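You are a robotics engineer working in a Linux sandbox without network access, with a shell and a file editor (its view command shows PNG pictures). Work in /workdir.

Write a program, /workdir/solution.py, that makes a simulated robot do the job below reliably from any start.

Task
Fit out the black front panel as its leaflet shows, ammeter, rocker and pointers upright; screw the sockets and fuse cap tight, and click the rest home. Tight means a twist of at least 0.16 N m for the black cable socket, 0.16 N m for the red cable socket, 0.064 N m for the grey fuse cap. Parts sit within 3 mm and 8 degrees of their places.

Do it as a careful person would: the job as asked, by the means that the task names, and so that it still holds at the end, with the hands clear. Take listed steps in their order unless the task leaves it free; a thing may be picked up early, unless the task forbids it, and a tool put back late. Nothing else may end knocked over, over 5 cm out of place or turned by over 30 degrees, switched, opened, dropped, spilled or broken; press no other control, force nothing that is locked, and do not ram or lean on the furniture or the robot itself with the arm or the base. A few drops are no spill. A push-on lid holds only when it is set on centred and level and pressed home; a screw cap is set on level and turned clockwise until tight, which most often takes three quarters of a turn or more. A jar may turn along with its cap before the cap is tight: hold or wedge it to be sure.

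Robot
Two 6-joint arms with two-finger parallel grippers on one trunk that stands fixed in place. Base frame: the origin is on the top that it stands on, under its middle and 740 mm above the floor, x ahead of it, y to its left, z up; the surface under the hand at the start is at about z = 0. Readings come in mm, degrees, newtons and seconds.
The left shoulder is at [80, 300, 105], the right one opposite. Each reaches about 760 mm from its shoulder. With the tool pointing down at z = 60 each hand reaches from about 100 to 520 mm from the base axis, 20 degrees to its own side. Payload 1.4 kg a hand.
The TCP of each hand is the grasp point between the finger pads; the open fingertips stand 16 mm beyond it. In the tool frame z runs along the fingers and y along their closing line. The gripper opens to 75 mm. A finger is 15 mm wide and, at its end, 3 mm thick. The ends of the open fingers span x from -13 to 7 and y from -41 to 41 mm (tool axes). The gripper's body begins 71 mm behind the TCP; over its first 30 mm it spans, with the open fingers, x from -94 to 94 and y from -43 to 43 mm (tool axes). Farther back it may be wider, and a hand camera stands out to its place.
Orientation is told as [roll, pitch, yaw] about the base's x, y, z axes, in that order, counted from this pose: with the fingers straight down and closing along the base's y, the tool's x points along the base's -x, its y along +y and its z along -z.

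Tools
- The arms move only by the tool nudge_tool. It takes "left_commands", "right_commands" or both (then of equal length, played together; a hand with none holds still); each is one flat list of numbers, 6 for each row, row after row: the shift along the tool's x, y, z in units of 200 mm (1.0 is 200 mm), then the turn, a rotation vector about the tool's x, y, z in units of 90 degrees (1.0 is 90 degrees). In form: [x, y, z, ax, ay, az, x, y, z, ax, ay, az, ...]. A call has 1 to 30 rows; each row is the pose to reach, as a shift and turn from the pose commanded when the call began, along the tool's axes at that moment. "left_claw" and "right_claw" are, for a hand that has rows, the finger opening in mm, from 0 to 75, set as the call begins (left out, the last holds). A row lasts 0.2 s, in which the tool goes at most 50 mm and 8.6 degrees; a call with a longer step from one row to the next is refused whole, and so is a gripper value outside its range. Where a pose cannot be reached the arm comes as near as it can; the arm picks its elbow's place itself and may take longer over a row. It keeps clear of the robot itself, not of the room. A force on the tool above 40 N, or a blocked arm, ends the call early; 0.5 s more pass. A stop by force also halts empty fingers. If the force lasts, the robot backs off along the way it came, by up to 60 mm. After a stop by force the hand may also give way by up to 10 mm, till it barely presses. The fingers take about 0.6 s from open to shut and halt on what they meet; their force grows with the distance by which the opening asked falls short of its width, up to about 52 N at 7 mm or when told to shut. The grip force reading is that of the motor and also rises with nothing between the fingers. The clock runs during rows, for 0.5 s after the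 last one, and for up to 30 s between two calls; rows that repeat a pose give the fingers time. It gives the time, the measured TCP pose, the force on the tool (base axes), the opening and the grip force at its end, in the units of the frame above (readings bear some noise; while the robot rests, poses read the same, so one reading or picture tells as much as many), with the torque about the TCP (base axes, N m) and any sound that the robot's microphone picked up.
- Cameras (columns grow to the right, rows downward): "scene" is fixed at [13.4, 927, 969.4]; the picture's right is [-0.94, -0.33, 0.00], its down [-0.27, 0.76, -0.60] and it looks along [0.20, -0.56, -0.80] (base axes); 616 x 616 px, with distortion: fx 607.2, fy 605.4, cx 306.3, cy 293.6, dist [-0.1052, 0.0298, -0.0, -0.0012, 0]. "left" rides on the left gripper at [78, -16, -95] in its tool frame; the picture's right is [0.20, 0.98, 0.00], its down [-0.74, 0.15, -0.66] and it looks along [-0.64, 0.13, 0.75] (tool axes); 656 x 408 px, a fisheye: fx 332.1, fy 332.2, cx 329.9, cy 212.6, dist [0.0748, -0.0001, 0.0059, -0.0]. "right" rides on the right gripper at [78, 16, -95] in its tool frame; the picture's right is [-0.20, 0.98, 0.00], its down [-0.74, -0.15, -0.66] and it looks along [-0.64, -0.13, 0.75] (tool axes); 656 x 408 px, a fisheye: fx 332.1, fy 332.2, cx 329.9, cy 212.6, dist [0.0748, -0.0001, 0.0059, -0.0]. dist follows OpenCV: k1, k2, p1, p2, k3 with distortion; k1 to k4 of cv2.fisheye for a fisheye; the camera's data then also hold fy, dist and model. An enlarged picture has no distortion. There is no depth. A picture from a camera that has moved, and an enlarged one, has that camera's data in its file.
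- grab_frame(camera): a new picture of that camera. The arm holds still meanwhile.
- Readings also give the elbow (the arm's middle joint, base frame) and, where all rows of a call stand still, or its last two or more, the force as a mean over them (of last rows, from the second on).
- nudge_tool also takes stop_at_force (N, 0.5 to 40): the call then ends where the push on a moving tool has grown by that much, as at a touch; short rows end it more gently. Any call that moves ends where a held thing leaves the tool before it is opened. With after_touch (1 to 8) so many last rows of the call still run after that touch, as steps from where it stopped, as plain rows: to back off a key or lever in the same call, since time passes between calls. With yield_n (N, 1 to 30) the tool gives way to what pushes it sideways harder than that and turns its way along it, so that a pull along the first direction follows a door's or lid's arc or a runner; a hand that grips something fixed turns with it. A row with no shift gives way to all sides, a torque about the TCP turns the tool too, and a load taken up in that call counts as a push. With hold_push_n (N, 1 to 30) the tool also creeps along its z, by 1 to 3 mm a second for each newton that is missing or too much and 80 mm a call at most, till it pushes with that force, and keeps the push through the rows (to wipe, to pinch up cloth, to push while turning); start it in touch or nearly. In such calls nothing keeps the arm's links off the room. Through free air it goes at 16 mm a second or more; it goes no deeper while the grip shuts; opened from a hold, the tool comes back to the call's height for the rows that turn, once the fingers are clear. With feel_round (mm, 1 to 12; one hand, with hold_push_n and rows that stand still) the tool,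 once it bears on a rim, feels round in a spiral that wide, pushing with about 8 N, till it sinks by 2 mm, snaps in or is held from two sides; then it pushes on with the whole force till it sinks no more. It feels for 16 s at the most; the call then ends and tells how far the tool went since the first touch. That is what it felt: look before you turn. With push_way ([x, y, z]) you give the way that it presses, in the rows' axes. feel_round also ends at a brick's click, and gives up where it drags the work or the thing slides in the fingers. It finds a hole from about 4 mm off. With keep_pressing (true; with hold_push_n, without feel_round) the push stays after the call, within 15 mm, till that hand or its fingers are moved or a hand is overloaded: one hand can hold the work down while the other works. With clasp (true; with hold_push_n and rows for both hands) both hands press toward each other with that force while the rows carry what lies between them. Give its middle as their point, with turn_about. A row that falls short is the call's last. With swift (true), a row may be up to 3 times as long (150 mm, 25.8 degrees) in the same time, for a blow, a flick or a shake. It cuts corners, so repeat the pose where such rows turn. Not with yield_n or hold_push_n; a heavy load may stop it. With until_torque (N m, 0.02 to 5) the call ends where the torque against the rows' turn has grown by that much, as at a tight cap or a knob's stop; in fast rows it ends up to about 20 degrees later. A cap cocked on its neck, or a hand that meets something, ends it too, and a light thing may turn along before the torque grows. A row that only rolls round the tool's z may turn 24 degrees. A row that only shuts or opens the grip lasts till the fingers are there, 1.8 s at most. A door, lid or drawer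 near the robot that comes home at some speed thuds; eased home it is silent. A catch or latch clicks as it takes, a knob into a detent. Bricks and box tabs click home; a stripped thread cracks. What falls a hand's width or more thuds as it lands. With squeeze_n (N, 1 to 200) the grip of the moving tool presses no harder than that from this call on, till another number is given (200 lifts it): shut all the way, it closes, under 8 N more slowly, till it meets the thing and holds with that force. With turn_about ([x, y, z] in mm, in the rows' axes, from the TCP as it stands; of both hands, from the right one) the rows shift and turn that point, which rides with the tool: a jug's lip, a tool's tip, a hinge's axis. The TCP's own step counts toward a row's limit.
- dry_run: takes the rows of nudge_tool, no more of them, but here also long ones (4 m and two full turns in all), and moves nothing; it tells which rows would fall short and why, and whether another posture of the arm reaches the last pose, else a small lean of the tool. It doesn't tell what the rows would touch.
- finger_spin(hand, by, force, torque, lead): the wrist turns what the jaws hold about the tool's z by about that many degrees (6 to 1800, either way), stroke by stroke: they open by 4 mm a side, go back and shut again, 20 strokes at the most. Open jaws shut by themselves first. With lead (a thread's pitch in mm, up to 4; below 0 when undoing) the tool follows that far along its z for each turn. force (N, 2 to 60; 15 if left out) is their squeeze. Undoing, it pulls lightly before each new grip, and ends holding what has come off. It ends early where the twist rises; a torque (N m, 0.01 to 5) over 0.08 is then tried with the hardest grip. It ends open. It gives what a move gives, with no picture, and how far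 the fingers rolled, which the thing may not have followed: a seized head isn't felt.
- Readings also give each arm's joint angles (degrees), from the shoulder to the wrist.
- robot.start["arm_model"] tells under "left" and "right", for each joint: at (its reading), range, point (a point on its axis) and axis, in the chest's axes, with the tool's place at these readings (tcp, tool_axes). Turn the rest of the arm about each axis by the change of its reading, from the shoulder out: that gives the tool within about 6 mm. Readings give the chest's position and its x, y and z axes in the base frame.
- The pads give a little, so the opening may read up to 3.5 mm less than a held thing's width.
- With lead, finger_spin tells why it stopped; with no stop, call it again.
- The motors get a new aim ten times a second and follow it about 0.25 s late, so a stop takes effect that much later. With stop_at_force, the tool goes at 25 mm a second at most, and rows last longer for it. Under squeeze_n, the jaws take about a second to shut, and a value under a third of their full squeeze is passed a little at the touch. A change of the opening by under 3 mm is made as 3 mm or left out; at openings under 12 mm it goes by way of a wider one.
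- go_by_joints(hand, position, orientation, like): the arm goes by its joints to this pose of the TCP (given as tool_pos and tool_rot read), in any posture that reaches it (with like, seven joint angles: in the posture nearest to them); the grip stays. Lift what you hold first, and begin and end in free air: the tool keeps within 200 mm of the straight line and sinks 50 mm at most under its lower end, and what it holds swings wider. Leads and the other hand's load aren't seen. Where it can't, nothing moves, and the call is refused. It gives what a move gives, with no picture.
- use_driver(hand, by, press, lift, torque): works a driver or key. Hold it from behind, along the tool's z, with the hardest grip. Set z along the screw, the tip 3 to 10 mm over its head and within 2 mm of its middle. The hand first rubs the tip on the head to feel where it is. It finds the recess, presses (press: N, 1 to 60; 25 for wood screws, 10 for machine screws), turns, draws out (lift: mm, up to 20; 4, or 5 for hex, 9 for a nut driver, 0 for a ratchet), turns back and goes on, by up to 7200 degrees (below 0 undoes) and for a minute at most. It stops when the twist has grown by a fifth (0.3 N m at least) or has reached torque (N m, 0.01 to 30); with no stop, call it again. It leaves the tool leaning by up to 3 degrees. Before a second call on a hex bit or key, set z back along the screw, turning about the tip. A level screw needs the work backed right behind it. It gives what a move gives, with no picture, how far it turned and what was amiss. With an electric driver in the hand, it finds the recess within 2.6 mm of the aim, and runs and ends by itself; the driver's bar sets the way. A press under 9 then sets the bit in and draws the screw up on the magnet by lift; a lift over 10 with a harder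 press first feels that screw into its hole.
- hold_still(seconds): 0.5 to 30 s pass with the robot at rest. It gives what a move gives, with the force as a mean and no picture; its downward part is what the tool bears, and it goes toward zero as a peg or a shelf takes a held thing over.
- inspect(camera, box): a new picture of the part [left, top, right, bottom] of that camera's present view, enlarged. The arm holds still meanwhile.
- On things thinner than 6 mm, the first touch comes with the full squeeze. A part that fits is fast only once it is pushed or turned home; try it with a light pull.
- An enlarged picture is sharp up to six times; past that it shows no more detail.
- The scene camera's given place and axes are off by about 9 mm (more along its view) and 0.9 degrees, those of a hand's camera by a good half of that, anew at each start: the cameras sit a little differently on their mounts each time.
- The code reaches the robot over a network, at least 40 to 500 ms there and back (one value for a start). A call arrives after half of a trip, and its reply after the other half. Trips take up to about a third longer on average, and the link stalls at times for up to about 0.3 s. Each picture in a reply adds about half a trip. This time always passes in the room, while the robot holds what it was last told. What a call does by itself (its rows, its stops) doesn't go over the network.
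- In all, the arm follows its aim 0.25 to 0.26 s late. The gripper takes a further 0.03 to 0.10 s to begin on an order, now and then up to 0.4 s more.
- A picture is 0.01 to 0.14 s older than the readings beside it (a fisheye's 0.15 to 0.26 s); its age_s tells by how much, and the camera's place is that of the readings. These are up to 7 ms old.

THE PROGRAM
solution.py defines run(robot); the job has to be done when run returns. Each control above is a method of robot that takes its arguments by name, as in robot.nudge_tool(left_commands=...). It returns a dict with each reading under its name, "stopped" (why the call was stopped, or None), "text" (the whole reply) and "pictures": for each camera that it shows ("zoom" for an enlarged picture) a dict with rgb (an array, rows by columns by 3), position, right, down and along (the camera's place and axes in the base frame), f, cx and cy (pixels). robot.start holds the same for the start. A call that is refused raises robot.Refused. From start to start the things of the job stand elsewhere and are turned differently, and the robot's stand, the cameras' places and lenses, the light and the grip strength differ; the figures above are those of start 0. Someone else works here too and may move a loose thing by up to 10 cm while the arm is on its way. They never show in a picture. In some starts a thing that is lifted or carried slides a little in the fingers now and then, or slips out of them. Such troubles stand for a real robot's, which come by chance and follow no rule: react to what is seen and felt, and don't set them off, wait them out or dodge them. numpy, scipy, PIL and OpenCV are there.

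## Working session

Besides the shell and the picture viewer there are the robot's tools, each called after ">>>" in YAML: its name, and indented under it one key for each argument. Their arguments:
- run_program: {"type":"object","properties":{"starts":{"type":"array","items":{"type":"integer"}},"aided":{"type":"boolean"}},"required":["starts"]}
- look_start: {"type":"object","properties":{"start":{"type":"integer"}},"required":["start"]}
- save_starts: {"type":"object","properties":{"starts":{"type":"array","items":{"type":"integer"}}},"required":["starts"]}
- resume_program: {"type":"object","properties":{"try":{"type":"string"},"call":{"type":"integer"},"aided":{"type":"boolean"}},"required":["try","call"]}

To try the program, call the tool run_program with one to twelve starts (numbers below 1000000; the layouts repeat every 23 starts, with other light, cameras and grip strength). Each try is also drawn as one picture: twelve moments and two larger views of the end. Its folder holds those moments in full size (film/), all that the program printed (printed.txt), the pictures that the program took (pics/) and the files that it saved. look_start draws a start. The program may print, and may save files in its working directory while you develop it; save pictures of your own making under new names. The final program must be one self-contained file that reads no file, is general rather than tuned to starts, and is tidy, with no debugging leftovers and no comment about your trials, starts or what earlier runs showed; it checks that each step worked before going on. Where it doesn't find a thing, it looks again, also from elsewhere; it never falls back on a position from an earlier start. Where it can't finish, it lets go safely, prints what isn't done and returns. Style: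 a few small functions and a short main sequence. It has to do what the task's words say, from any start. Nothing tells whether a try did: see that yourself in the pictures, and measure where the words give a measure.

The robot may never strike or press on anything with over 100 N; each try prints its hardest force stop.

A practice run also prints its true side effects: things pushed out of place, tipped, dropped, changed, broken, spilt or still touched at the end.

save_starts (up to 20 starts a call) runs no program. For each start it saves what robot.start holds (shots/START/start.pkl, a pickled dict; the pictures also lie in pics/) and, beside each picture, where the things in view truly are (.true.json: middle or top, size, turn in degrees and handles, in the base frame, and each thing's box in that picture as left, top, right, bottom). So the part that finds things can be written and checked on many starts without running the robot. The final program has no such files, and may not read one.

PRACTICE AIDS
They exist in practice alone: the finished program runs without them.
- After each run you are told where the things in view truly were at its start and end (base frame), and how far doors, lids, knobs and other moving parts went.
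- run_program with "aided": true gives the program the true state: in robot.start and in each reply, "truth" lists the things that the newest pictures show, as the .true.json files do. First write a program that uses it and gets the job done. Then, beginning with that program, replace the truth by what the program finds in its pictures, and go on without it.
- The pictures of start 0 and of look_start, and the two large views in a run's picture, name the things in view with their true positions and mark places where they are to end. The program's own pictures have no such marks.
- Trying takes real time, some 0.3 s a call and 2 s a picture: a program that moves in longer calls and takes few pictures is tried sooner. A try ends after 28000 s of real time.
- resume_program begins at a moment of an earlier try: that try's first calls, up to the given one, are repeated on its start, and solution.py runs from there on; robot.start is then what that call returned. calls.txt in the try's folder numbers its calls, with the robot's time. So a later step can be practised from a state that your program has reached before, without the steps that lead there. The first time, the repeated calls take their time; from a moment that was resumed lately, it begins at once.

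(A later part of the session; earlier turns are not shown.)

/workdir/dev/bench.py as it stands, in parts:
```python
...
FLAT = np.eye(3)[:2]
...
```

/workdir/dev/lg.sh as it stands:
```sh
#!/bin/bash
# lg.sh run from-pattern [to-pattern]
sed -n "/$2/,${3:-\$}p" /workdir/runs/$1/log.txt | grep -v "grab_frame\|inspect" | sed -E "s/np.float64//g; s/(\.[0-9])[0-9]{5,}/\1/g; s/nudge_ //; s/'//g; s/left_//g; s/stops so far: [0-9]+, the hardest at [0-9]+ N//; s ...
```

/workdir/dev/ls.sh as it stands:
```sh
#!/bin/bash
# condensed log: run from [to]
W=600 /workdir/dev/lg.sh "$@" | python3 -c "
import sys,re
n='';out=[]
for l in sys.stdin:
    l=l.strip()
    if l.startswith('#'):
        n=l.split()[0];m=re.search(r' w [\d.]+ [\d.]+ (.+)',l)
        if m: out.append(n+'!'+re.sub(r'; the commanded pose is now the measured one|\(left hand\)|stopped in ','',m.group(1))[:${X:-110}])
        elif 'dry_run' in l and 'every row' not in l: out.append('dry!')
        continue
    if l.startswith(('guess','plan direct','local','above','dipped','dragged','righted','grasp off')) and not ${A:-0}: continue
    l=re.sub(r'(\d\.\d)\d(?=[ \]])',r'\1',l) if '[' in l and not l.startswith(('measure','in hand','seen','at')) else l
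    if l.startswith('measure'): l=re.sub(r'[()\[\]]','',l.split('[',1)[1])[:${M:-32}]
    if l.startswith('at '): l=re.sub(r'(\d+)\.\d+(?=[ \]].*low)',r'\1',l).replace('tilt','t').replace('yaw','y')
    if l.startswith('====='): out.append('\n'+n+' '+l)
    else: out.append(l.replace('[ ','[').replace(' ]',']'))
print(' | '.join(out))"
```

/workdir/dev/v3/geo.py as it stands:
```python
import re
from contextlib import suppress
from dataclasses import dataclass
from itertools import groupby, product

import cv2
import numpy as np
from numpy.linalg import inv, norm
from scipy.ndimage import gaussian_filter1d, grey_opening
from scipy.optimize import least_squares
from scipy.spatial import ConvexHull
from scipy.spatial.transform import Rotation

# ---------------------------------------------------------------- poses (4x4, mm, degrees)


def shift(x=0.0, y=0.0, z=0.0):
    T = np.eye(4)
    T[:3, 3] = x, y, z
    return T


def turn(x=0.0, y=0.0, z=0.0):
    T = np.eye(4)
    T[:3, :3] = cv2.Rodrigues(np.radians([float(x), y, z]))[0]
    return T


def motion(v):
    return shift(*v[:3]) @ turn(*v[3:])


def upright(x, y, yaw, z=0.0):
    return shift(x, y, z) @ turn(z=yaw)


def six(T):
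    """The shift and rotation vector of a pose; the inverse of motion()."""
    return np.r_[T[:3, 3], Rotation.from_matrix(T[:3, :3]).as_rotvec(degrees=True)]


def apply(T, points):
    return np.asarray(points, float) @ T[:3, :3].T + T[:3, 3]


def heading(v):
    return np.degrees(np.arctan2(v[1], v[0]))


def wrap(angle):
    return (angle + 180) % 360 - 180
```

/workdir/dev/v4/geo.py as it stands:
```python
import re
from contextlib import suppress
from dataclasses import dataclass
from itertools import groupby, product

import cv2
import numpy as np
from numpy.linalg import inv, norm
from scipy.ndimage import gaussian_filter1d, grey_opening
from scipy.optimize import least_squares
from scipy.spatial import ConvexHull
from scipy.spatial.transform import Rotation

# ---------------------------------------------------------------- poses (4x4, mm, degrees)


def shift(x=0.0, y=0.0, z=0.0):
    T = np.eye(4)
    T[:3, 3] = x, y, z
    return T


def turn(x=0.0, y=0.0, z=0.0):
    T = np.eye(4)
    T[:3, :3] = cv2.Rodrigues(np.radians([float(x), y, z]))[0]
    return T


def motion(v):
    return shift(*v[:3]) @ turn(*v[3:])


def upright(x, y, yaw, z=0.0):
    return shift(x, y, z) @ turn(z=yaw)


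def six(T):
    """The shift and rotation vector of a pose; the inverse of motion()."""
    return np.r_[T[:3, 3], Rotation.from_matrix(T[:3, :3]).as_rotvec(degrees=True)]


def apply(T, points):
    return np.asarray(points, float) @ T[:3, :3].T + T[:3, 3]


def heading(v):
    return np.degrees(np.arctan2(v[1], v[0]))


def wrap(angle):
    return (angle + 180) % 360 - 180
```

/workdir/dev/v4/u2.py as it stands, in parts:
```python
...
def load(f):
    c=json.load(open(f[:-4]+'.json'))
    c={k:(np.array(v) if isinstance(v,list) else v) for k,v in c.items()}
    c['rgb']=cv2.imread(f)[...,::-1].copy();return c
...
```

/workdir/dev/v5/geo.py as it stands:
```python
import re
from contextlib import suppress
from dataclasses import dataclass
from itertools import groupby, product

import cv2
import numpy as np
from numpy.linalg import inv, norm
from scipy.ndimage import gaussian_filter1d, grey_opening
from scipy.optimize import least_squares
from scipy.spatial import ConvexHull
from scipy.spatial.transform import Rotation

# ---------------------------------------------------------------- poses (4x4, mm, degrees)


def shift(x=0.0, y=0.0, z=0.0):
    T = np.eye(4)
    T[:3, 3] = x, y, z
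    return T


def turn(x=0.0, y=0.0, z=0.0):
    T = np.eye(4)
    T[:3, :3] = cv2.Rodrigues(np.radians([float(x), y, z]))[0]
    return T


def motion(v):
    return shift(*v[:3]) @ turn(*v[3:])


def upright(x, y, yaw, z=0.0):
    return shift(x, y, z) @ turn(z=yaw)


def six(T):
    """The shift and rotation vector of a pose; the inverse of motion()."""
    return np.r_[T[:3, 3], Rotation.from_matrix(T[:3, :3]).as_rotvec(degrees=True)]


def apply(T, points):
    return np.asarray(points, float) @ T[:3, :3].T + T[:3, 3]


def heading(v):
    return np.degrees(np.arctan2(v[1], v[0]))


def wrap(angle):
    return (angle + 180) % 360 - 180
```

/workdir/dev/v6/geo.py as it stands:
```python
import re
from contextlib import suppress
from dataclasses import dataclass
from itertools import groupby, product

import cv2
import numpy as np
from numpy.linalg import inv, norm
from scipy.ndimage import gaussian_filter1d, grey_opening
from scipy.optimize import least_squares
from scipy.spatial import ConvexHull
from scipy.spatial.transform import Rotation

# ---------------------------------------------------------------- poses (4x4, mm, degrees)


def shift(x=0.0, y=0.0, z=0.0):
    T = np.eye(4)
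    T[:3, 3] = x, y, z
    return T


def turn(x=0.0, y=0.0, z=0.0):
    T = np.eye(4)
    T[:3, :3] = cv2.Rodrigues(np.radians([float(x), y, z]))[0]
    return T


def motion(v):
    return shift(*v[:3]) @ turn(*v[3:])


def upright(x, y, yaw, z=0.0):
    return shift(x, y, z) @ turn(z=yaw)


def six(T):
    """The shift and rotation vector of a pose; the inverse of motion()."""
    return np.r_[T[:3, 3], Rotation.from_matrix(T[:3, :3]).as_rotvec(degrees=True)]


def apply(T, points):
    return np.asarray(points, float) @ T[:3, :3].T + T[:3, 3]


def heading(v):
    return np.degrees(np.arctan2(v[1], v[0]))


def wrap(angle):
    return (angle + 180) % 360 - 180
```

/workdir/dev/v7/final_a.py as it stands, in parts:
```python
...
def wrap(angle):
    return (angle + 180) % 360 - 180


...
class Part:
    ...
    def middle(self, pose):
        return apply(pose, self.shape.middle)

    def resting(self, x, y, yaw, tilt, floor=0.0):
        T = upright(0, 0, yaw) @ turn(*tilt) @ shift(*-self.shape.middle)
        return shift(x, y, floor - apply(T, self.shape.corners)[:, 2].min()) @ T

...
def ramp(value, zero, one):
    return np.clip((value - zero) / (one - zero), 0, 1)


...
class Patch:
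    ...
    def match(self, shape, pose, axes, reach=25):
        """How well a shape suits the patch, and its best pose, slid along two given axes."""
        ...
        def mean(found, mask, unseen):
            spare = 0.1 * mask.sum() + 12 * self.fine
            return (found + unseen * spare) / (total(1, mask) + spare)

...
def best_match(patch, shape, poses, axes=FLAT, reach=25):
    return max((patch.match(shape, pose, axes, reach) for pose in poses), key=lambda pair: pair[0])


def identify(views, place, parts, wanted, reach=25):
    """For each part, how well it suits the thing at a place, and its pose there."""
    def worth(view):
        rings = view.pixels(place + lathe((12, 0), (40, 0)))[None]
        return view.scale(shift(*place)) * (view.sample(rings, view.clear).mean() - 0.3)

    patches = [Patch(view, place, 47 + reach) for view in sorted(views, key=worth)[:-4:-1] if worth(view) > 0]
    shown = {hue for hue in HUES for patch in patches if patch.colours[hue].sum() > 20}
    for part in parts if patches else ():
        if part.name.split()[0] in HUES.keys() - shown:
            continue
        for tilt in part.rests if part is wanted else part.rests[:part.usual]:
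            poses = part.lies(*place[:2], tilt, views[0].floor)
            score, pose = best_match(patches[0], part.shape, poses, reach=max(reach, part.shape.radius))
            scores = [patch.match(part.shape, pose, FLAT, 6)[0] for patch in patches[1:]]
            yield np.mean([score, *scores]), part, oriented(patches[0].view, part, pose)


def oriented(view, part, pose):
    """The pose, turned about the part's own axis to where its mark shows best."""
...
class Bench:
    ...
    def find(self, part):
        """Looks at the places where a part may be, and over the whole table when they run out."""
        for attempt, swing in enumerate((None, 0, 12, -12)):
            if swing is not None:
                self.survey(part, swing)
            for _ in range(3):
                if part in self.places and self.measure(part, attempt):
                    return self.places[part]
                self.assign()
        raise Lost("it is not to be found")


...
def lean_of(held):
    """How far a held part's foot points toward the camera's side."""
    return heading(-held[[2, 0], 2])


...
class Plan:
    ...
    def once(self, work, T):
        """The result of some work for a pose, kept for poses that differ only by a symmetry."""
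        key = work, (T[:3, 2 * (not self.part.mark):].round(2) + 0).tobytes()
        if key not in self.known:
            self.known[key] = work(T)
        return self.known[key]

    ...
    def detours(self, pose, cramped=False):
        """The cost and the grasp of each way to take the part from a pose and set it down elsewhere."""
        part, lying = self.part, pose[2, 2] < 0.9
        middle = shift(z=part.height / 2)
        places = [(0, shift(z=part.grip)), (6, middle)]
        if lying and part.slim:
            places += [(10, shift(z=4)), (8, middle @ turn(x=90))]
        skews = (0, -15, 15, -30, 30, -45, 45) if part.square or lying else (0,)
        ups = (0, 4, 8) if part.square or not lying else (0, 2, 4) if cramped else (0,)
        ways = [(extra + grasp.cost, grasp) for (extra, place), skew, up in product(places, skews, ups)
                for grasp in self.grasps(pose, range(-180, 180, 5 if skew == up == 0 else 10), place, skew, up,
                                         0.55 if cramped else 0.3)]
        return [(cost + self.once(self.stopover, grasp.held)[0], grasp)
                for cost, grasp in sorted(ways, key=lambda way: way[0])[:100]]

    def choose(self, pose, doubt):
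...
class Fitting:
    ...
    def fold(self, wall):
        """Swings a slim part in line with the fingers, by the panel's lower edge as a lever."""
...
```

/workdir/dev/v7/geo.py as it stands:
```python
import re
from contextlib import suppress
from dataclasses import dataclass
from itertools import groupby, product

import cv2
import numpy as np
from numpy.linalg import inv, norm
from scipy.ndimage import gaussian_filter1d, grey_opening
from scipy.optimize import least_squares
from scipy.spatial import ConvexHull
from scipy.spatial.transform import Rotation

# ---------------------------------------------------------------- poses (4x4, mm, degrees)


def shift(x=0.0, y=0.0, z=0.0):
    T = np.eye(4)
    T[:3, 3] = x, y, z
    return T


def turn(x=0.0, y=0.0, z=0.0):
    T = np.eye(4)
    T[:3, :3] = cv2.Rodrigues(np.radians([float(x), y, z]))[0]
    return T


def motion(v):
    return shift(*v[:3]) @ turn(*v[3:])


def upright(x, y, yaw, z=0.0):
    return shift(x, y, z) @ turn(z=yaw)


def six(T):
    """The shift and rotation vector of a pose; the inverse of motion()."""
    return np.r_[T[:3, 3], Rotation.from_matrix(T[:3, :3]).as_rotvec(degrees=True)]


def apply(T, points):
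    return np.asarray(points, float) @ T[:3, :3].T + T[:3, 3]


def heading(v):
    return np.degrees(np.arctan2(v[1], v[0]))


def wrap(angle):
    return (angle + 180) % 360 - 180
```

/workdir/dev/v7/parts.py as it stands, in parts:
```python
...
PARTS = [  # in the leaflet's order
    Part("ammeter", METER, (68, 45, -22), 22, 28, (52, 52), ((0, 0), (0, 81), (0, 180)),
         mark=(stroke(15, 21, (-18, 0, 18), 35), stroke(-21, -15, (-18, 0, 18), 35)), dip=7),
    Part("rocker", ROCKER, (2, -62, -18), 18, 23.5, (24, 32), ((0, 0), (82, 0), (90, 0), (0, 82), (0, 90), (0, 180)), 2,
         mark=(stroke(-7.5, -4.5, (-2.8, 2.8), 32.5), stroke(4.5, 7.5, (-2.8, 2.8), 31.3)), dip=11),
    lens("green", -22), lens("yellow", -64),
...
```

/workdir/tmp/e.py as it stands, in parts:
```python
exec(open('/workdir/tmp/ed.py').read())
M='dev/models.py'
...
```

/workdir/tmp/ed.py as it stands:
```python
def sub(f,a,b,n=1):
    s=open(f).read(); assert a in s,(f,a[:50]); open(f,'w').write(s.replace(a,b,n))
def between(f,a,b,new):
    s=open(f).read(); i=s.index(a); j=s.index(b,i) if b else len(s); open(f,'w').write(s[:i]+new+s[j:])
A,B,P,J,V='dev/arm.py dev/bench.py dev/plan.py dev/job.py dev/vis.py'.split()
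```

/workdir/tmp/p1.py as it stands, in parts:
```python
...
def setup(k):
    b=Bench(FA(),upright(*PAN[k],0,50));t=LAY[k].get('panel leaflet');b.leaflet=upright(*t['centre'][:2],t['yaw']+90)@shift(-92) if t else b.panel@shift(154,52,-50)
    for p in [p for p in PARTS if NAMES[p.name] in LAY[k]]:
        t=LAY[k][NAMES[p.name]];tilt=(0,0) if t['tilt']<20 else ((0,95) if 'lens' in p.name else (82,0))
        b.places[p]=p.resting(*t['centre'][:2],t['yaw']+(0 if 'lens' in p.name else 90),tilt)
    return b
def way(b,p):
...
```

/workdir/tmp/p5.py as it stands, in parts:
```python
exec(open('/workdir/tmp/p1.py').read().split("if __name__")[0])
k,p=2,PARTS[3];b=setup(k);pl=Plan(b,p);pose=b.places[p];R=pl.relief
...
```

```bash
cd /workdir; sleep 20; tail -n 2 tmp/a.txt; tail -n 2 tmp/b.txt; ls -la tmp/q14*.pkl; cat > tmp/q15.py <<'E'
import pickle,glob,numpy as np
D={}
for f in glob.glob('tmp/q14?.pkl'): D.update(pickle.load(open(f,'rb')))
AG={'mean3':lambda s:np.mean(s[:3]),'mean4':lambda s:np.mean(s),'mm3':lambda s:(np.mean(s[:3])+min(s[:3]))/2,'gm3':lambda s:np.exp(np.mean(np.log(np.maximum(s[:3],.02)))),'gm4':lambda s:np.exp(np.mean(np.log(np.maximum(s,.02)))),'med4':lambda s:np.median(s)}
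for part in ('fuse','fuse cap'):
 for rests in (1,2):
  for name,ag in AG.items():
    for seeds in (1,2,3):
        ranks=[];tr=[];mg=[]
        for run,rows in D.items():
            R=[r for r in rows if r['part']==part and r['ok'] and r['seed']<seeds and r['rest']<rests]
            t=max([ag(r['sc']) for r in R if r['d']<18] or [0]);F=[]
            for r in sorted(R,key=lambda r:-ag(r['sc'])):
                if r['d']>=18 and all(np.linalg.norm(r['at']-f['at'])>25 for f in F): F.append(r)
            ranks.append(sum(ag(f['sc'])>t for f in F));tr.append(t);mg.append(t/ag(F[0]['sc']))
        print(part,'rests',rests,name,seeds,'ranks',sorted(ranks)[-6:],'true',np.round(sorted(tr)[:4],2),'margin',np.round(sorted(mg)[:5],2),round(np.median(mg),2))
E
python3 tmp/q15.py
```

```text
029_start7 34
029_start8 35
031_start249 40
031_start250 35
-rw-r--r-- 1 agent agent  639961 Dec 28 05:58 tmp/q14a.pkl
-rw-r--r-- 1 agent agent 1270568 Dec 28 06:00 tmp/q14b.pkl
fuse rests 1 mean3 1 ranks [np.int64(0), np.int64(0), np.int64(0), np.int64(0), np.int64(0), np.int64(29)] true [0.   0.16 0.17 0.19] margin [0.   1.02 1.03 1.23 1.26] 2.23
fuse rests 1 mean3 2 ranks [np.int64(0), np.int64(0), np.int64(0), np.int64(0), np.int64(1), np.int64(1)] true [0.16 0.17 0.19 0.19] margin [0.91 0.96 1.02 1.03 1.05] 1.97
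fuse rests 1 mean3 3 ranks [np.int64(0), np.int64(0), np.int64(0), np.int64(1), np.int64(1), np.int64(1)] true [0.16 0.17 0.19 0.19] margin [0.91 0.92 0.96 1.02 1.05] 1.97
fuse rests 1 mean4 1 ranks [np.int64(0), np.int64(0), np.int64(0), np.int64(0), np.int64(0), np.int64(29)] true [0.   0.15 0.16 0.19] margin [0.   1.   1.3  1.32 1.51] 2.24
fuse rests 1 mean4 2 ranks [np.int64(0), np.int64(0), np.int64(0), np.int64(0), np.int64(1), np.int64(1)] true [0.15 0.16 0.19 0.19] margin [0.95 0.96 1.02 1.24 1.32] 2.04
fuse rests 1 mean4 3 ranks [np.int64(0), np.int64(0), np.int64(0), np.int64(1), np.int64(1), np.int64(1)] true [0.15 0.16 0.19 0.19] margin [0.96 0.96 1.   1.09 1.32] 2.01
fuse rests 1 mm3 1 ranks [np.int64(0), np.int64(0), np.int64(0), np.int64(0), np.int64(0), np.int64(29)] true [0.   0.15 0.16 0.16] margin [0.   1.07 1.12 1.21 1.46] 2.36
fuse rests 1 mm3 2 ranks [np.int64(0), np.int64(0), np.int64(0), np.int64(0), np.int64(0), np.int64(1)] true [0.15 0.16 0.17 0.18] margin [0.91 1.08 1.12 1.15 1.28] 2.33
fuse rests 1 mm3 3 ranks [np.int64(0), np.int64(0), np.int64(0), np.int64(0), np.int64(0), np.int64(1)] true [0.15 0.16 0.17 0.18] margin [0.91 1.03 1.09 1.15 1.28] 2.16
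fuse rests 1 gm3 1 ranks [np.int64(0), np.int64(0), np.int64(0), np.int64(0), np.int64(0), np.int64(29)] true [0.   0.16 0.17 0.18] margin [0.   1.02 1.04 1.22 1.35] 2.28
fuse rests 1 gm3 2 ranks [np.int64(0), np.int64(0), np.int64(0), np.int64(0), np.int64(0), np.int64(1)] true [0.16 0.17 0.18 0.19] margin [0.91 1.03 1.05 1.07 1.16] 2.22
fuse rests 1 gm3 3 ranks [np.int64(0), np.int64(0), np.int64(0), np.int64(0), np.int64(1), np.int64(1)] true [0.16 0.17 0.18 0.19] margin [0.91 0.94 1.03 1.07 1.16] 2.05
fuse rests 1 gm4 1 ranks [np.int64(0), np.int64(0), np.int64(0), np.int64(0), np.int64(1), np.int64(29)] true [0.   0.14 0.16 0.19] margin [0.   0.99 1.3  1.36 1.54] 2.37
fuse rests 1 gm4 2 ranks [np.int64(0), np.int64(0), np.int64(0), np.int64(0), np.int64(0), np.int64(1)] true [0.14 0.16 0.19 0.19] margin [0.95 1.01 1.16 1.32 1.42] 2.31
fuse rests 1 gm4 3 ranks [np.int64(0), np.int64(0), np.int64(0), np.int64(0), np.int64(1), np.int64(1)] true [0.14 0.16 0.19 0.19] margin [0.96 0.98 1.15 1.16 1.41] 2.11
fuse rests 1 med4 1 ranks [np.int64(0), np.int64(0), np.int64(0), np.int64(0), np.int64(0), np.int64(29)] true [0.   0.15 0.16 0.18] margin [0.   1.03 1.11 1.17 1.28] 2.31
fuse rests 1 med4 2 ranks [np.int64(0), np.int64(0), np.int64(0), np.int64(0), np.int64(1), np.int64(1)] true [0.16 0.16 0.18 0.18] margin [0.91 0.96 1.05 1.11 1.2 ] 2.13
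fuse rests 1 med4 3 ranks [np.int64(0), np.int64(0), np.int64(0), np.int64(0), np.int64(1), np.int64(1)] true [0.16 0.16 0.18 0.19] margin [0.95 0.96 1.05 1.09 1.1 ] 2.07
fuse rests 2 mean3 1 ranks [np.int64(4), np.int64(6), np.int64(6), np.int64(11), np.int64(11), np.int64(43)] true [0.   0.16 0.17 0.19] margin [0.   0.67 0.74 0.78 0.83] 1.35
fuse rests 2 mean3 2 ranks [np.int64(5), np.int64(8), np.int64(9), np.int64(10), np.int64(14), np.int64(18)] true [0.16 0.17 0.19 0.19] margin [0.69 0.69 0.72 0.74 0.77] 1.31
fuse rests 2 mean3 3 ranks [np.int64(5), np.int64(6), np.int64(11), np.int64(12), np.int64(14), np.int64(18)] true [0.16 0.17 0.19 0.19] margin [0.69 0.69 0.72 0.74 0.77] 1.31
fuse rests 2 mean4 1 ranks [np.int64(1), np.int64(5), np.int64(5), np.int64(10), np.int64(12), np.int64(42)] true [0.   0.15 0.16 0.19] margin [0.   0.59 0.72 0.79 0.85] 1.39
fuse rests 2 mean4 2 ranks [np.int64(2), np.int64(5), np.int64(7), np.int64(8), np.int64(15), np.int64(15)] true [0.15 0.16 0.19 0.19] margin [0.6  0.72 0.72 0.73 0.82] 1.34
fuse rests 2 mean4 3 ranks [np.int64(2), np.int64(5), np.int64(8), np.int64(9), np.int64(17), np.int64(17)] true [0.15 0.16 0.19 0.19] margin [0.6  0.72 0.73 0.73 0.82] 1.31
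fuse rests 2 mm3 1 ranks [np.int64(4), np.int64(5), np.int64(7), np.int64(9), np.int64(10), np.int64(43)] true [0.   0.15 0.16 0.16] margin [0.   0.63 0.73 0.75 0.8 ] 1.31
fuse rests 2 mm3 2 ranks [np.int64(4), np.int64(5), np.int64(9), np.int64(9), np.int64(12), np.int64(13)] true [0.15 0.16 0.17 0.18] margin [0.65 0.68 0.69 0.76 0.79] 1.28
fuse rests 2 mm3 3 ranks [np.int64(4), np.int64(5), np.int64(9), np.int64(11), np.int64(12), np.int64(15)] true [0.15 0.16 0.17 0.18] margin [0.65 0.67 0.69 0.74 0.79] 1.3
fuse rests 2 gm3 1 ranks [np.int64(4), np.int64(5), np.int64(6), np.int64(9), np.int64(11), np.int64(43)] true [0.   0.16 0.17 0.18] margin [0.   0.67 0.76 0.76 0.82] 1.35
fuse rests 2 gm3 2 ranks [np.int64(5), np.int64(5), np.int64(9), np.int64(9), np.int64(14), np.int64(14)] true [0.16 0.17 0.18 0.19] margin [0.68 0.69 0.71 0.74 0.77] 1.31
fuse rests 2 gm3 3 ranks [np.int64(5), np.int64(5), np.int64(11), np.int64(12), np.int64(14), np.int64(16)] true [0.16 0.17 0.18 0.19] margin [0.68 0.69 0.71 0.74 0.77] 1.31
fuse rests 2 gm4 1 ranks [np.int64(1), np.int64(5), np.int64(5), np.int64(10), np.int64(11), np.int64(42)] true [0.   0.14 0.16 0.19] margin [0.   0.56 0.72 0.78 0.84] 1.39
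fuse rests 2 gm4 2 ranks [np.int64(2), np.int64(5), np.int64(7), np.int64(8), np.int64(15), np.int64(15)] true [0.14 0.16 0.19 0.19] margin [0.57 0.72 0.72 0.73 0.82] 1.34
fuse rests 2 gm4 3 ranks [np.int64(2), np.int64(5), np.int64(7), np.int64(10), np.int64(16), np.int64(17)] true [0.14 0.16 0.19 0.19] margin [0.57 0.72 0.73 0.73 0.82] 1.32
fuse rests 2 med4 1 ranks [np.int64(4), np.int64(5), np.int64(7), np.int64(11), np.int64(11), np.int64(43)] true [0.   0.15 0.16 0.18] margin [0.   0.61 0.74 0.75 0.88] 1.32
fuse rests 2 med4 2 ranks [np.int64(7), np.int64(7), np.int64(8), np.int64(8), np.int64(14), np.int64(15)] true [0.16 0.16 0.18 0.18] margin [0.62 0.68 0.7  0.72 0.82] 1.29
fuse rests 2 med4 3 ranks [np.int64(7), np.int64(8), np.int64(8), np.int64(10), np.int64(16), np.int64(18)] true [0.16 0.16 0.18 0.19] margin [0.62 0.69 0.72 0.73 0.8 ] 1.29
fuse cap rests 1 mean3 1 ranks [np.int64(0), np.int64(0), np.int64(0), np.int64(1), np.int64(1), np.int64(1)] true [0.24 0.31 0.31 0.32] margin [0.93 0.96 0.99 1.01 1.02] 1.55
fuse cap rests 1 mean3 2 ranks [np.int64(0), np.int64(0), np.int64(0), np.int64(1), np.int64(1), np.int64(1)] true [0.24 0.31 0.31 0.33] margin [0.95 0.96 0.99 1.02 1.02] 1.54
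fuse cap rests 1 mean3 3 ranks [np.int64(0), np.int64(0), np.int64(0), np.int64(1), np.int64(1), np.int64(1)] true [0.24 0.31 0.31 0.33] margin [0.94 0.95 0.97 1.02 1.02] 1.55
fuse cap rests 1 mean4 1 ranks [np.int64(0), np.int64(0), np.int64(0), np.int64(0), np.int64(0), np.int64(1)] true [0.24 0.32 0.33 0.33] margin [0.93 1.01 1.02 1.03 1.07] 1.52
fuse cap rests 1 mean4 2 ranks [np.int64(0), np.int64(0), np.int64(0), np.int64(0), np.int64(0), np.int64(1)] true [0.24 0.33 0.33 0.33] margin [0.95 1.02 1.02 1.03 1.07] 1.52
fuse cap rests 1 mean4 3 ranks [np.int64(0), np.int64(0), np.int64(0), np.int64(0), np.int64(0), np.int64(1)] true [0.24 0.33 0.33 0.33] margin [0.95 1.02 1.02 1.03 1.06] 1.52
fuse cap rests 1 mm3 1 ranks [np.int64(0), np.int64(0), np.int64(0), np.int64(0), np.int64(1), np.int64(3)] true [0.17 0.29 0.29 0.3 ] margin [0.73 0.91 1.04 1.04 1.06] 1.5
fuse cap rests 1 mm3 2 ranks [np.int64(0), np.int64(0), np.int64(0), np.int64(0), np.int64(1), np.int64(4)] true [0.17 0.29 0.3  0.3 ] margin [0.75 0.91 1.04 1.04 1.04] 1.51
fuse cap rests 1 mm3 3 ranks [np.int64(0), np.int64(0), np.int64(0), np.int64(0), np.int64(1), np.int64(4)] true [0.17 0.29 0.3  0.3 ] margin [0.75 0.91 1.04 1.04 1.04] 1.52
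fuse cap rests 1 gm3 1 ranks [np.int64(0), np.int64(0), np.int64(0), np.int64(1), np.int64(1), np.int64(2)] true [0.19 0.31 0.31 0.32] margin [0.77 0.98 1.   1.   1.02] 1.55
fuse cap rests 1 gm3 2 ranks [np.int64(0), np.int64(0), np.int64(0), np.int64(1), np.int64(1), np.int64(2)] true [0.2  0.31 0.31 0.33] margin [0.79 0.98 1.   1.   1.03] 1.54
fuse cap rests 1 gm3 3 ranks [np.int64(0), np.int64(0), np.int64(0), np.int64(1), np.int64(1), np.int64(2)] true [0.2  0.31 0.31 0.33] margin [0.79 0.96 1.   1.   1.03] 1.55
fuse cap rests 1 gm4 1 ranks [np.int64(0), np.int64(0), np.int64(0), np.int64(0), np.int64(0), np.int64(2)] true [0.19 0.32 0.33 0.33] margin [0.77 1.   1.02 1.06 1.07] 1.52
fuse cap rests 1 gm4 2 ranks [np.int64(0), np.int64(0), np.int64(0), np.int64(0), np.int64(0), np.int64(2)] true [0.2  0.33 0.33 0.33] margin [0.79 1.   1.03 1.06 1.07] 1.54
fuse cap rests 1 gm4 3 ranks [np.int64(0), np.int64(0), np.int64(0), np.int64(0), np.int64(0), np.int64(2)] true [0.2  0.33 0.33 0.33] margin [0.79 1.   1.03 1.05 1.06] 1.54
fuse cap rests 1 med4 1 ranks [np.int64(0), np.int64(0), np.int64(0), np.int64(0), np.int64(1), np.int64(1)] true [0.24 0.32 0.33 0.33] margin [1.   1.   1.01 1.02 1.02] 1.54
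fuse cap rests 1 med4 2 ranks [np.int64(0), np.int64(0), np.int64(0), np.int64(0), np.int64(0), np.int64(1)] true [0.24 0.32 0.33 0.33] margin [0.98 1.01 1.02 1.02 1.04] 1.54
fuse cap rests 1 med4 3 ranks [np.int64(0), np.int64(0), np.int64(0), np.int64(0), np.int64(0), np.int64(1)] true [0.24 0.32 0.33 0.33] margin [0.98 1.01 1.01 1.02 1.04] 1.54
fuse cap rests 2 mean3 1 ranks [np.int64(1), np.int64(2), np.int64(2), np.int64(2), np.int64(2), np.int64(3)] true [0.25 0.31 0.31 0.32] margin [0.89 0.92 0.93 0.95 0.96] 1.31
fuse cap rests 2 mean3 2 ranks [np.int64(1), np.int64(2), np.int64(2), np.int64(2), np.int64(2), np.int64(3)] true [0.25 0.31 0.31 0.33] margin [0.88 0.92 0.93 0.95 0.96] 1.3
fuse cap rests 2 mean3 3 ranks [np.int64(1), np.int64(2), np.int64(2), np.int64(2), np.int64(2), np.int64(3)] true [0.25 0.31 0.31 0.33] margin [0.88 0.92 0.93 0.94 0.96] 1.27
fuse cap rests 2 mean4 1 ranks [np.int64(1), np.int64(1), np.int64(1), np.int64(2), np.int64(2), np.int64(3)] true [0.25 0.32 0.33 0.33] margin [0.93 0.95 0.96 0.98 0.98] 1.24
fuse cap rests 2 mean4 2 ranks [np.int64(1), np.int64(1), np.int64(1), np.int64(2), np.int64(2), np.int64(3)] true [0.25 0.33 0.33 0.33] margin [0.93 0.96 0.96 0.98 0.98] 1.24
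fuse cap rests 2 mean4 3 ranks [np.int64(1), np.int64(1), np.int64(1), np.int64(2), np.int64(2), np.int64(3)] true [0.25 0.33 0.33 0.33] margin [0.93 0.95 0.96 0.98 0.98] 1.24
fuse cap rests 2 mm3 1 ranks [np.int64(1), np.int64(1), np.int64(1), np.int64(1), np.int64(2), np.int64(6)] true [0.17 0.29 0.29 0.3 ] margin [0.66 0.81 0.84 0.84 0.86] 1.27
fuse cap rests 2 mm3 2 ranks [np.int64(1), np.int64(1), np.int64(1), np.int64(1), np.int64(2), np.int64(6)] true [0.17 0.29 0.3  0.3 ] margin [0.67 0.83 0.84 0.85 0.86] 1.27
fuse cap rests 2 mm3 3 ranks [np.int64(1), np.int64(1), np.int64(1), np.int64(1), np.int64(2), np.int64(6)] true [0.17 0.29 0.3  0.3 ] margin [0.67 0.83 0.84 0.86 0.86] 1.27
fuse cap rests 2 gm3 1 ranks [np.int64(1), np.int64(2), np.int64(2), np.int64(2), np.int64(2), np.int64(4)] true [0.19 0.31 0.31 0.32] margin [0.72 0.89 0.92 0.94 0.94] 1.32
fuse cap rests 2 gm3 2 ranks [np.int64(1), np.int64(2), np.int64(2), np.int64(2), np.int64(2), np.int64(4)] true [0.2  0.31 0.31 0.33] margin [0.74 0.89 0.92 0.94 0.95] 1.32
fuse cap rests 2 gm3 3 ranks [np.int64(1), np.int64(2), np.int64(2), np.int64(2), np.int64(2), np.int64(4)] true [0.2  0.31 0.31 0.33] margin [0.74 0.89 0.92 0.94 0.95] 1.32
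fuse cap rests 2 gm4 1 ranks [np.int64(1), np.int64(1), np.int64(1), np.int64(2), np.int64(2), np.int64(4)] true [0.19 0.32 0.33 0.33] margin [0.72 0.94 0.94 0.96 0.97] 1.25
fuse cap rests 2 gm4 2 ranks [np.int64(1), np.int64(1), np.int64(1), np.int64(2), np.int64(2), np.int64(4)] true [0.2  0.33 0.33 0.33] margin [0.74 0.94 0.95 0.97 0.97] 1.25
fuse cap rests 2 gm4 3 ranks [np.int64(1), np.int64(1), np.int64(1), np.int64(2), np.int64(2), np.int64(4)] true [0.2  0.33 0.33 0.33] margin [0.74 0.94 0.95 0.97 0.97] 1.26
fuse cap rests 2 med4 1 ranks [np.int64(1), np.int64(1), np.int64(1), np.int64(1), np.int64(2), np.int64(2)] true [0.25 0.32 0.33 0.33] margin [0.91 0.94 0.95 0.98 0.99] 1.29
fuse cap rests 2 med4 2 ranks [np.int64(1), np.int64(1), np.int64(2), np.int64(2), np.int64(2), np.int64(2)] true [0.25 0.32 0.33 0.33] margin [0.88 0.91 0.95 0.96 0.98] 1.29
fuse cap rests 2 med4 3 ranks [np.int64(1), np.int64(1), np.int64(2), np.int64(2), np.int64(2), np.int64(2)] true [0.25 0.32 0.33 0.33] margin [0.88 0.91 0.94 0.95 0.98] 1.29
```

```bash
cd /workdir; python3 - <<'E'
exec(open('tmp/ed.py').read())
sub(B,'''            score, pose = best_match(patches[0], part.shape, poses, reach=max(reach, part.shape.radius))
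            scores = [patch.match(part.shape, pose, FLAT, 6)[0] for patch in patches[1:]]
            yield np.mean([score, *scores]), part, oriented(patches[0].view, part, pose)
''','''            for first in patches[:2]:
                score, pose = best_match(first, part.shape, poses, reach=max(reach, part.shape.radius))
                scores = [patch.match(part.shape, pose, FLAT, 6)[0] for patch in patches if patch is not first]
                yield np.mean([score, *scores]), part, oriented(first.view, part, pose)
''')
sub(B,"            for _ in range(3):\n                if part in self.places and self.measure","            for _ in range(4 + 6 * attempt):\n                if part in self.places and self.measure")
sub(P,'''        return [(cost + self.once(self.stopover, grasp.held)[0], grasp)
                for cost, grasp in sorted(ways, key=lambda way: way[0])[:100]]
''','''        whole = ((cost + self.once(self.stopover, grasp.held)[0], grasp)
                 for cost, grasp in sorted(ways, key=lambda way: way[0]))
        return list(islice((way for way in whole if way[0] < np.inf), 100))
''')
E
grep -n import dev/*.py | grep -v "^dev/e\|^dev/t[0-9]\|u2\|util\|lib0\|mont\|blob\|final\|tail"; cat tmp/p1.py | head -40
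```

```text
dev/geo.py:1:import re
dev/geo.py:2:from contextlib import suppress
dev/geo.py:3:from dataclasses import dataclass
dev/geo.py:4:from itertools import groupby, product
dev/geo.py:6:import cv2
dev/geo.py:7:import numpy as np
dev/geo.py:8:from numpy.linalg import inv, norm
dev/geo.py:9:from scipy.ndimage import gaussian_filter1d, grey_opening
dev/geo.py:10:from scipy.optimize import least_squares
dev/geo.py:11:from scipy.spatial import ConvexHull
dev/geo.py:12:from scipy.spatial.transform import Rotation
dev/kin0.py:1:import pickle,numpy as np
dev/kin0.py:2:from scipy.spatial.transform import Rotation as Rot
exec(open('/workdir/dev/u2.py').read())
note=lambda *a:None
class FA:
    errors=USUAL_ERRORS
    stand=np.eye(4)
    def can_reach(s,T,*a):
        return True
        d=T[:3,3]-FOOT;rel=abs(wrap(heading(-T[:,0])-heading(d)));tilt=np.degrees(np.arcsin(-T[2,0]));r=norm(d[:2])
        tab={0:[180,180,150,110,100,110,110,120],-10:[150,150,130,100,100,100,110,120],-20:[130,130,120,100,90,100,110,120],-30:[110,110,110,110,90,90,100,110],-40:[90,90,100,100,100,90,90,110]}
        if -80<wrap(heading(-T[:,0])-heading(d))<-25: r+=20
        return r>=tab[int(np.clip(round(tilt/10),-4,0)*10)][min(int(round(rel/15)),7)]-5
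PAN=pickle.load(open('/workdir/tmp/pan.pkl','rb'))
def setup(k):
    b=Bench(FA(),upright(*PAN[k],0,50));t=LAY[k].get('panel leaflet');b.leaflet=upright(*t['centre'][:2],t['yaw']+90)@shift(-92) if t else b.panel@shift(154,52,-50)
    for p in [p for p in PARTS if NAMES[p.name] in LAY[k]]:
        t=LAY[k][NAMES[p.name]];tilt=(0,0) if t['tilt']<20 else ((0,95) if 'lens' in p.name else (82,0))
        b.places[p]=p.resting(*t['centre'][:2],t['yaw']+(0 if 'lens' in p.name else 90),tilt)
    return b
def way(b,p):
    steps=''
    for i in range(5):
        pl=Plan(b,p)
        try: g=pl.choose(b.places[p],0)
        except Mishap: return steps+'X'
        steps+=f'{np.degrees(np.arcsin(-g.tool[2,0])):.0f}({g.cost:.0f})'
        steps+='e'*int(abs(g.held[1,2])>.7);on=pl.onward(g.held); st=pl.stopover(g.held) if on>15 else (np.inf,)
        if on<st[0]: return steps+('F' if pl.askew(g.held) else '')+(f'[{on:.0f}]' if on>10 else '')
        b.places[p]=st[2];steps+=f'>{np.degrees(np.arcsin(-st[1][2,0])):.0f}>'
    return steps+'?'
if __name__=='__main__':
  for k in map(int,sys.argv[1:]):
    b=setup(k);t0=time.time();out=[]
    for p in [p for p in PARTS if NAMES[p.name] in LAY[k]]:
        out.append(p.name[:3]+':'+way(b,p));b.loose.remove(p);del b.places[p]
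    print(k,round(time.time()-t0),' '.join(out),flush=True)
```

```bash
cd /workdir; sed -i 's/from itertools import groupby, product/from itertools import groupby, islice, product/' dev/geo.py; cat > tmp/p2.py <<'E'
import sys; B_=sys.argv[1:]; sys.argv=['x']
exec(open('/workdir/tmp/p1.py').read())
k=int(B_[0]);x,y=float(B_[1]),float(B_[2])
for p in [PARTS[i] for i in (0,1,2,4,6,7,8,9)]:
    out=[]
    for tilt in p.rests:
        for yaw in (20,200) if 0<max(tilt)<180 else (20,):
            b=setup(k);b.places={};b.loose=PARTS[PARTS.index(p):];b.places[p]=p.resting(x,y,yaw,tilt);t0=time.time()
            out.append(f'{tilt}/{yaw}: {way(b,p)} {time.time()-t0:.0f}s')
    print(p.name,' | '.join(out),flush=True)
E
(OMP_NUM_THREADS=1 timeout 570 python3 tmp/p2.py 13 230 130 > tmp/a.txt 2>&1 &) ; OMP_NUM_THREADS=1 timeout 570 python3 tmp/p2.py 13 330 520 > tmp/b.txt 2>&1; cat tmp/a.txt tmp/b.txt
```

```text
ammeter (0, 0)/20: 0(2) 0s | (0, 81)/20: -21(5)>48>10(4) 5s | (0, 81)/200: 51(9)>-30>10(4) 5s | (0, 180)/20: 40(13)>-47>-21(5)>48>0(2) 9s
rocker (0, 0)/20: 0(2) 0s | (82, 0)/20: -22(6)>48>0(2) 4s | (82, 0)/200: 47(10)>-33>0(2) 4s | (90, 0)/20: -30(16)>48>0(2) 4s | (90, 0)/200: 35(7)>-43>-0(2) 4s | (0, 82)/20: -22(5)>48>0(2) 5s | (0, 82)/200: 47(8)>-33>0(2) 5s | (0, 90)/20: -30(6)>48>0(2) 5s | (0, 90)/200: -30(6)>48>0(2) 5s | (0, 180)/20: -30(6)>48>-30(7)>48>0(2) 9s
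green lens (0, 95)/20: -5(5)F 0s | (0, 95)/200: -5(6)F 0s | (0, 0)/20: 0(2) 1s
black socket (0, 0)/20: 0(2) 0s | (0, 65)/20: -35(7)>30>0(2) 4s | (0, 65)/200: 35(7)>-30>-0(2) 4s | (0, 95)/20: 0(2)>0>-35(7)>48>0(2) 8s | (0, 95)/200: 40(7)>-43>0(2) 4s | (0, 180)/20: 45(11)>-33>-35(7)>48>0(2) 12s
fuse (0, 0)/20: 0(2) 1s | (0, 90)/20: 0(7)F 0s | (0, 90)/200: 0(7)F 0s
fuse cap (0, 0)/20: 0(2) 0s | (0, 90)/20: -30(6)>48>0(2) 4s | (0, 90)/200: -30(6)>48>0(2) 4s
red knob (0, 0)/20: 0(2) 1s | (0, 99)/20: -1(3)>-1>-39(7)>48>0(2) 12s | (0, 99)/200: 49(10)>-38>0(2) 7s | (0, 180)/20: 30(6)>-39>-39(7)>48>0(2) 16s
blue knob (0, 0)/20: 0(2) 1s | (0, 99)/20: -1(3)>-1>-39(11)>48>0(2) 10s | (0, 99)/200: -1(2)>-1>-39(11)>48>0(2) 10s | (0, 180)/20: 30(6)>-39>-39(10)>48>0(2) 15s
ammeter (0, 0)/20: 0(10) 0s | (0, 81)/20: -1(26)>-1>-41(8)>33>10(4) 7s | (0, 81)/200: -9(24)>-9>51(9)>-30>10(4) 7s | (0, 180)/20: X 2s
rocker (0, 0)/20: 0(3) 0s | (82, 0)/20: -8(15)>0>35(7)>-43>-0(2) 6s | (82, 0)/200: -22(14)>48>0(2) 3s | (90, 0)/20: -10(16)>-10>-30(6)>48>0(2) 6s | (90, 0)/200: -40(26)>38>0(2) 3s | (0, 82)/20: -7(9)>-15>-30(6)>48>0(2) 6s | (0, 82)/200: -8(13)>0>35(7)>-43>0(2) 6s | (0, 90)/20: -5(10)>-5>-30(6)>48>0(2) 7s | (0, 90)/200: -10(13)>-10>-30(6)>48>0(2) 6s | (0, 180)/20: -30(10)>48>-30(7)>48>0(2) 8s
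green lens (0, 95)/20: 5(27)>5>-5(5)F 7s | (0, 95)/200: -5(23)>-5>-5(5)F 7s | (0, 0)/20: 0(3) 1s
black socket (0, 0)/20: 0(3) 0s | (0, 65)/20: -5(17)>48>0(2) 2s | (0, 65)/200: 4(25)>-48>0(2) 2s | (0, 95)/20: -0(16)>0>-35(7)>48>0(2) 6s | (0, 95)/200: -5(24)>-5>-35(7)>48>0(2) 10s | (0, 180)/20: -30(10)>43>-35(7)>48>0(2) 16s
fuse (0, 0)/20: 0(3) 1s | (0, 90)/20: X 5s | (0, 90)/200: X 5s
fuse cap (0, 0)/20: 0(12) 3s | (0, 90)/20: 0(19)>0>-30(6)>48>0(2) 6s | (0, 90)/200: 0(20)>0>-30(6)>48>0(2) 6s
red knob (0, 0)/20: 0(12) 5s | (0, 99)/20: -9(21)>-9>-39(7)>48>0(2) 12s | (0, 99)/200: -1(21)>-1>-39(7)>48>0(2) 8s | (0, 180)/20: -20(15)>49>1(3)>1>-39(7)>48>0(2) 21s
blue knob (0, 0)/20: 0(12) 6s | (0, 99)/20: 1(14)>1>-39(11)>48>0(2) 8s | (0, 99)/200: -1(15)>-1>-39(11)>48>0(2) 8s | (0, 180)/20: -20(20)>49>1(3)>1>-39(11)>48>0(2) 20s
```

```bash
cd /workdir; python3 -c "
import pickle;P=pickle.load(open('tmp/pan.pkl','rb'));print(P[13]);print([tuple(round(float(v)) for v in P[k]) for k in range(23)])"; dev/ls.sh 031_start240 "===== yellow lens" "/===== black/" | cut -c1-1800
```

```text
[375. 400.]
[(325, 450), (275, 400), (375, 400), (375, 400), (375, 350), (375, 350), (375, 400), (375, 400), (375, 300), (325, 450), (375, 300), (375, 450), (375, 400), (375, 400), (375, 400), (325, 250), (325, 450), (375, 400), (375, 350), (375, 400), (375, 400), (325, 250), (375, 450)]

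 ===== yellow lens | yellow lens 0.38 yellow lens 0.1 | at [-1 -129 -42] low -0.4 t -0.08 y 152.26 0.6 | plan 29.0 14.6 lean 110.0 tilt 15.3 pad [0. 0. 23.5] open 19.7 detour | shows 1.0 | confirm [0.4 2.6 -0.1] [-0.7 0.4 -0.0] 0.3 0.65 | MISHAP the hand is held up | yellow lens 0.28 yellow lens 0.2 | at [-1 -126 -42] low -0.28 t -0.09 y 152.95 0.64 | plan 39.5 18.3 lean 99.5 tilt -0.0 pad [0. 0. 14.9] open 43.7 detour | shows 0.89 | confirm [-0.7 -2.6 -0.3] [0.8 0.0 0.1] 0.4 0.65 | in hand [-1.36 6.17 3.3 32.1 1.05 1.64] 0.68 lean 92.72 pad [0.65 0.85 13.23] | down off [-0.1 -0.2 1.3 -0.2 0.0 0.1] at [197.2 79.0 7.8] -0.03 | yellow lens 0.35 fuse cap 0.19 f | at [-169 -230 -42] low -0.54 t -0.1 y -143.12 0.64 | plan 8.8 6.7 lean 85.0 tilt -10.5 pad [0. 0. 23.5] open 29.7 direct | shows 1.0 | confirm [-0.8 -0.1 -0.5] [0.0 0.1 -0.0] 0.5 0.65 | in hand [-2.04 0.25 0.06 -1.47 0.09 -0.13] 0.79 lean 85.09 pad [2.55 -0.84 23.43] | half [14.5 0.1 40.0] -1.2 14.0 | folded [2.3 0.6 45.3] 3.72 | in hand [4.83 0.46 3.41 1.31 -1.76 36.] 0.7 lean -1.25 pad [-1.9 0.53 20.09] | in hand [-0.06 0.04 0.09 0. -0.19 0.01] 0.63 lean -1.41 pad [-1.77 0.49 20.01] | wiggled 150 [4.9 -1.5 -8.9 -0.5 -1.7 0.0] | sunk 150 [3.6 -0.5 -12.2 -0.2 -0.5 -0.3] | eased 150 [2.9 -0.3 -11.5 -0.3 -0.2 0.0] | touch [0.0 -0.5 1.5 0.1 0.0 0.1] | #258!heard: snap | pressed 20 [-0.9 0.8 5.1 -0.5 -0.6 0.1] | DONE yellow lens 1 | 
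#260 ===== black socket
```

```bash
cd /workdir; cat > tmp/q16.py <<'E'
import sys; sys.argv=['x']
exec(open('/workdir/dev/u2.py').read())
D=sum((pickle.load(open(f,'rb')) for f in glob.glob('tmp/q10?.pkl')),[])
n=0;last=None;fold=[]
for d in D:
    part=[p for p in PARTS if p.name==d['part']][0]
    if not part.slim: continue
    F=d['fits'];n+=1;L=lean_of(d['prior'])
    a=max(F,key=lambda f:f[1]+.05*(f is F[0])-.12*ramp(abs(lean_of(f[0])-L),3,12))
    if d['fold']: fold.append((round(lean_of(d['old'])),round(lean_of(a[0])),round(float(a[1]),1)))
    elif abs(lean_of(a[0])-L)>6 or abs(lean_of(d['old'])-L)>6:
        print(d['run'][:3],d['run'][9:],d['n'],d['part'][:3],f"z {d['z']:.0f} prior {L:.0f} old {lean_of(d['old']):.0f} | keep {lean_of(F[0][0]):.0f} {F[0][1]:.2f} | new {lean_of(a[0]):.0f} {a[1]:.2f}")
print(n,len(fold),[f for f in fold if abs(f[0])>5 or abs(f[1])>5])
E
python3 tmp/q16.py
```

```text
027 0 528 yel z 103 prior -2 old -16 | keep -2 0.41 | new -2 0.41
027 0 538 yel z 103 prior -16 old -17 | keep -17 0.49 | new -3 0.68
027 0 550 yel z 101 prior -17 old -17 | keep -17 0.50 | new -3 0.67
027 10 188 yel z 56 prior 114 old 91 | keep -109 0.25 | new 109 0.23
027 16 166 yel z 60 prior 20 old -165 | keep -51 0.62 | new -165 0.78
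029 0 164 yel z 97 prior -3 old -16 | keep -2 0.46 | new -2 0.46
029 1 268 gre z 101 prior -5 old -20 | keep -3 0.38 | new -2 0.48
029 7 235 yel z 106 prior -5 old -16 | keep -5 0.53 | new -5 0.53
029 7 290 yel z 102 prior 15 old 24 | keep 15 0.67 | new 15 0.67
031 231 368 gre z 50 prior 90 old 107 | keep 88 0.17 | new 89 0.44
031 240 146 gre z 40 prior -70 old -84 | keep -71 0.36 | new -71 0.36
031 240 213 yel z 58 prior 100 old 93 | keep 122 0.14 | new -162 0.21
031 241 173 yel z 59 prior 85 old 94 | keep 60 0.27 | new 79 0.30
031 243 344 yel z 99 prior 2 old -10 | keep 2 0.26 | new 14 0.74
031 244 151 gre z 60 prior -89 old -101 | keep -101 0.69 | new -87 0.70
031 244 177 gre z 100 prior -3 old -15 | keep -2 0.44 | new 0 0.54
031 246 181 gre z 60 prior -115 old -126 | keep -115 0.55 | new -115 0.55
031 246 307 yel z 60 prior -10 old -130 | keep -130 0.66 | new -130 0.66
031 249 168 gre z 101 prior -5 old -16 | keep -4 0.51 | new -4 0.51
308 59 [(6, -1, 0.6), (31, 24, 0.7), (22, 22, 0.6), (6, 6, 0.7), (-18, 0, 0.3), (21, 8, 0.6), (14, 14, 0.7), (24, 24, 0.5), (-18, 15, 0.7), (2, 6, 0.6), (-15, -10, 0.7), (11, 11, 0.7)]
```

```bash
cd /workdir; cat > tmp/q17.py <<'E'
import sys; sys.argv=['x']
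exec(open('/workdir/dev/u2.py').read())
D=sum((pickle.load(open(f,'rb')) for f in glob.glob('tmp/q10?.pkl')),[])
n=0
for d in D:
    part=[p for p in PARTS if p.name==d['part']][0]
    if part.slim: continue
    F=d['fits'];n+=1;L=lean_of(d['prior'])
    a=max(F,key=lambda f:f[1]+.05*(f is F[0])-.12*ramp(abs(wrap(lean_of(f[0])-L)),3,12))
    o=min(F,key=lambda f:norm(part.middle(f[0])-part.middle(d['old']))+abs(wrap(lean_of(f[0])-lean_of(d['old'])))/4)
    dm=norm(part.middle(a[0])-part.middle(d['old']))
    if abs(wrap(lean_of(a[0])-lean_of(d['old'])))>4 or dm>1.5:
        print(d['run'][:3],d['run'][9:],d['n'],d['part'][:7],f"z {d['z']:.0f} prior {L:.0f} old {lean_of(d['old']):.0f} {o[1]:.2f} | keep {lean_of(F[0][0]):.0f} {F[0][1]:.2f} | new {lean_of(a[0]):.0f} {a[1]:.2f} dm {dm:.1f}")
print(n)
E
python3 tmp/q17.py
```

```text
027 1 99 rocker z 60 prior 85 old 90 0.57 | keep 80 0.51 | new 85 0.56 dm 1.5
027 1 137 rocker z 77 prior 0 old 0 0.40 | keep -1 0.34 | new 2 0.41 dm 7.2
027 1 623 fuse ca z 62 prior 0 old 5 0.47 | keep 5 0.47 | new 0 0.49 dm 0.9
027 10 518 fuse ca z 65 prior 0 old 1 0.45 | keep 1 0.45 | new 1 0.50 dm 1.8
027 14 522 fuse ca z 66 prior 0 old 0 0.47 | keep 0 0.43 | new 0 0.43 dm 1.9
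027 16 472 fuse ca z 65 prior 0 old 6 0.51 | keep 6 0.51 | new 1 0.53 dm 1.0
027 3 77 rocker z 58 prior -55 old -41 0.76 | keep -53 0.36 | new -49 0.69 dm 4.0
027 6 75 rocker z 67 prior -60 old -44 0.53 | keep -64 0.43 | new -64 0.43 dm 4.5
031 235 567 red kno z 66 prior 15 old 14 0.43 | keep 13 0.43 | new 13 0.43 dm 2.3
031 240 543 fuse ca z 68 prior 0 old 5 0.48 | keep -1 0.41 | new -1 0.41 dm 3.0
031 240 546 fuse ca z 115 prior 5 old -8 0.42 | keep 6 0.39 | new 6 0.39 dm 2.8
031 240 569 fuse ca z 64 prior 0 old -6 0.51 | keep -6 0.51 | new 0 0.56 dm 2.6
031 241 448 fuse ca z 65 prior 25 old 14 0.57 | keep 14 0.57 | new 23 0.52 dm 2.2
031 242 95 rocker z 64 prior 60 old 57 0.60 | keep 59 0.60 | new 59 0.60 dm 2.9
031 243 770 fuse ca z 64 prior 0 old 1 0.51 | keep 1 0.49 | new 1 0.49 dm 1.9
031 243 848 red kno z 107 prior -3 old -2 0.48 | keep -9 0.30 | new 0 0.57 dm 2.6
031 245 667 blue kn z 102 prior -2 old -3 0.50 | keep -3 0.50 | new 1 0.57 dm 2.1
031 247 447 fuse ca z 115 prior 1 old -7 0.52 | keep 1 0.45 | new 1 0.45 dm 2.4
486
```

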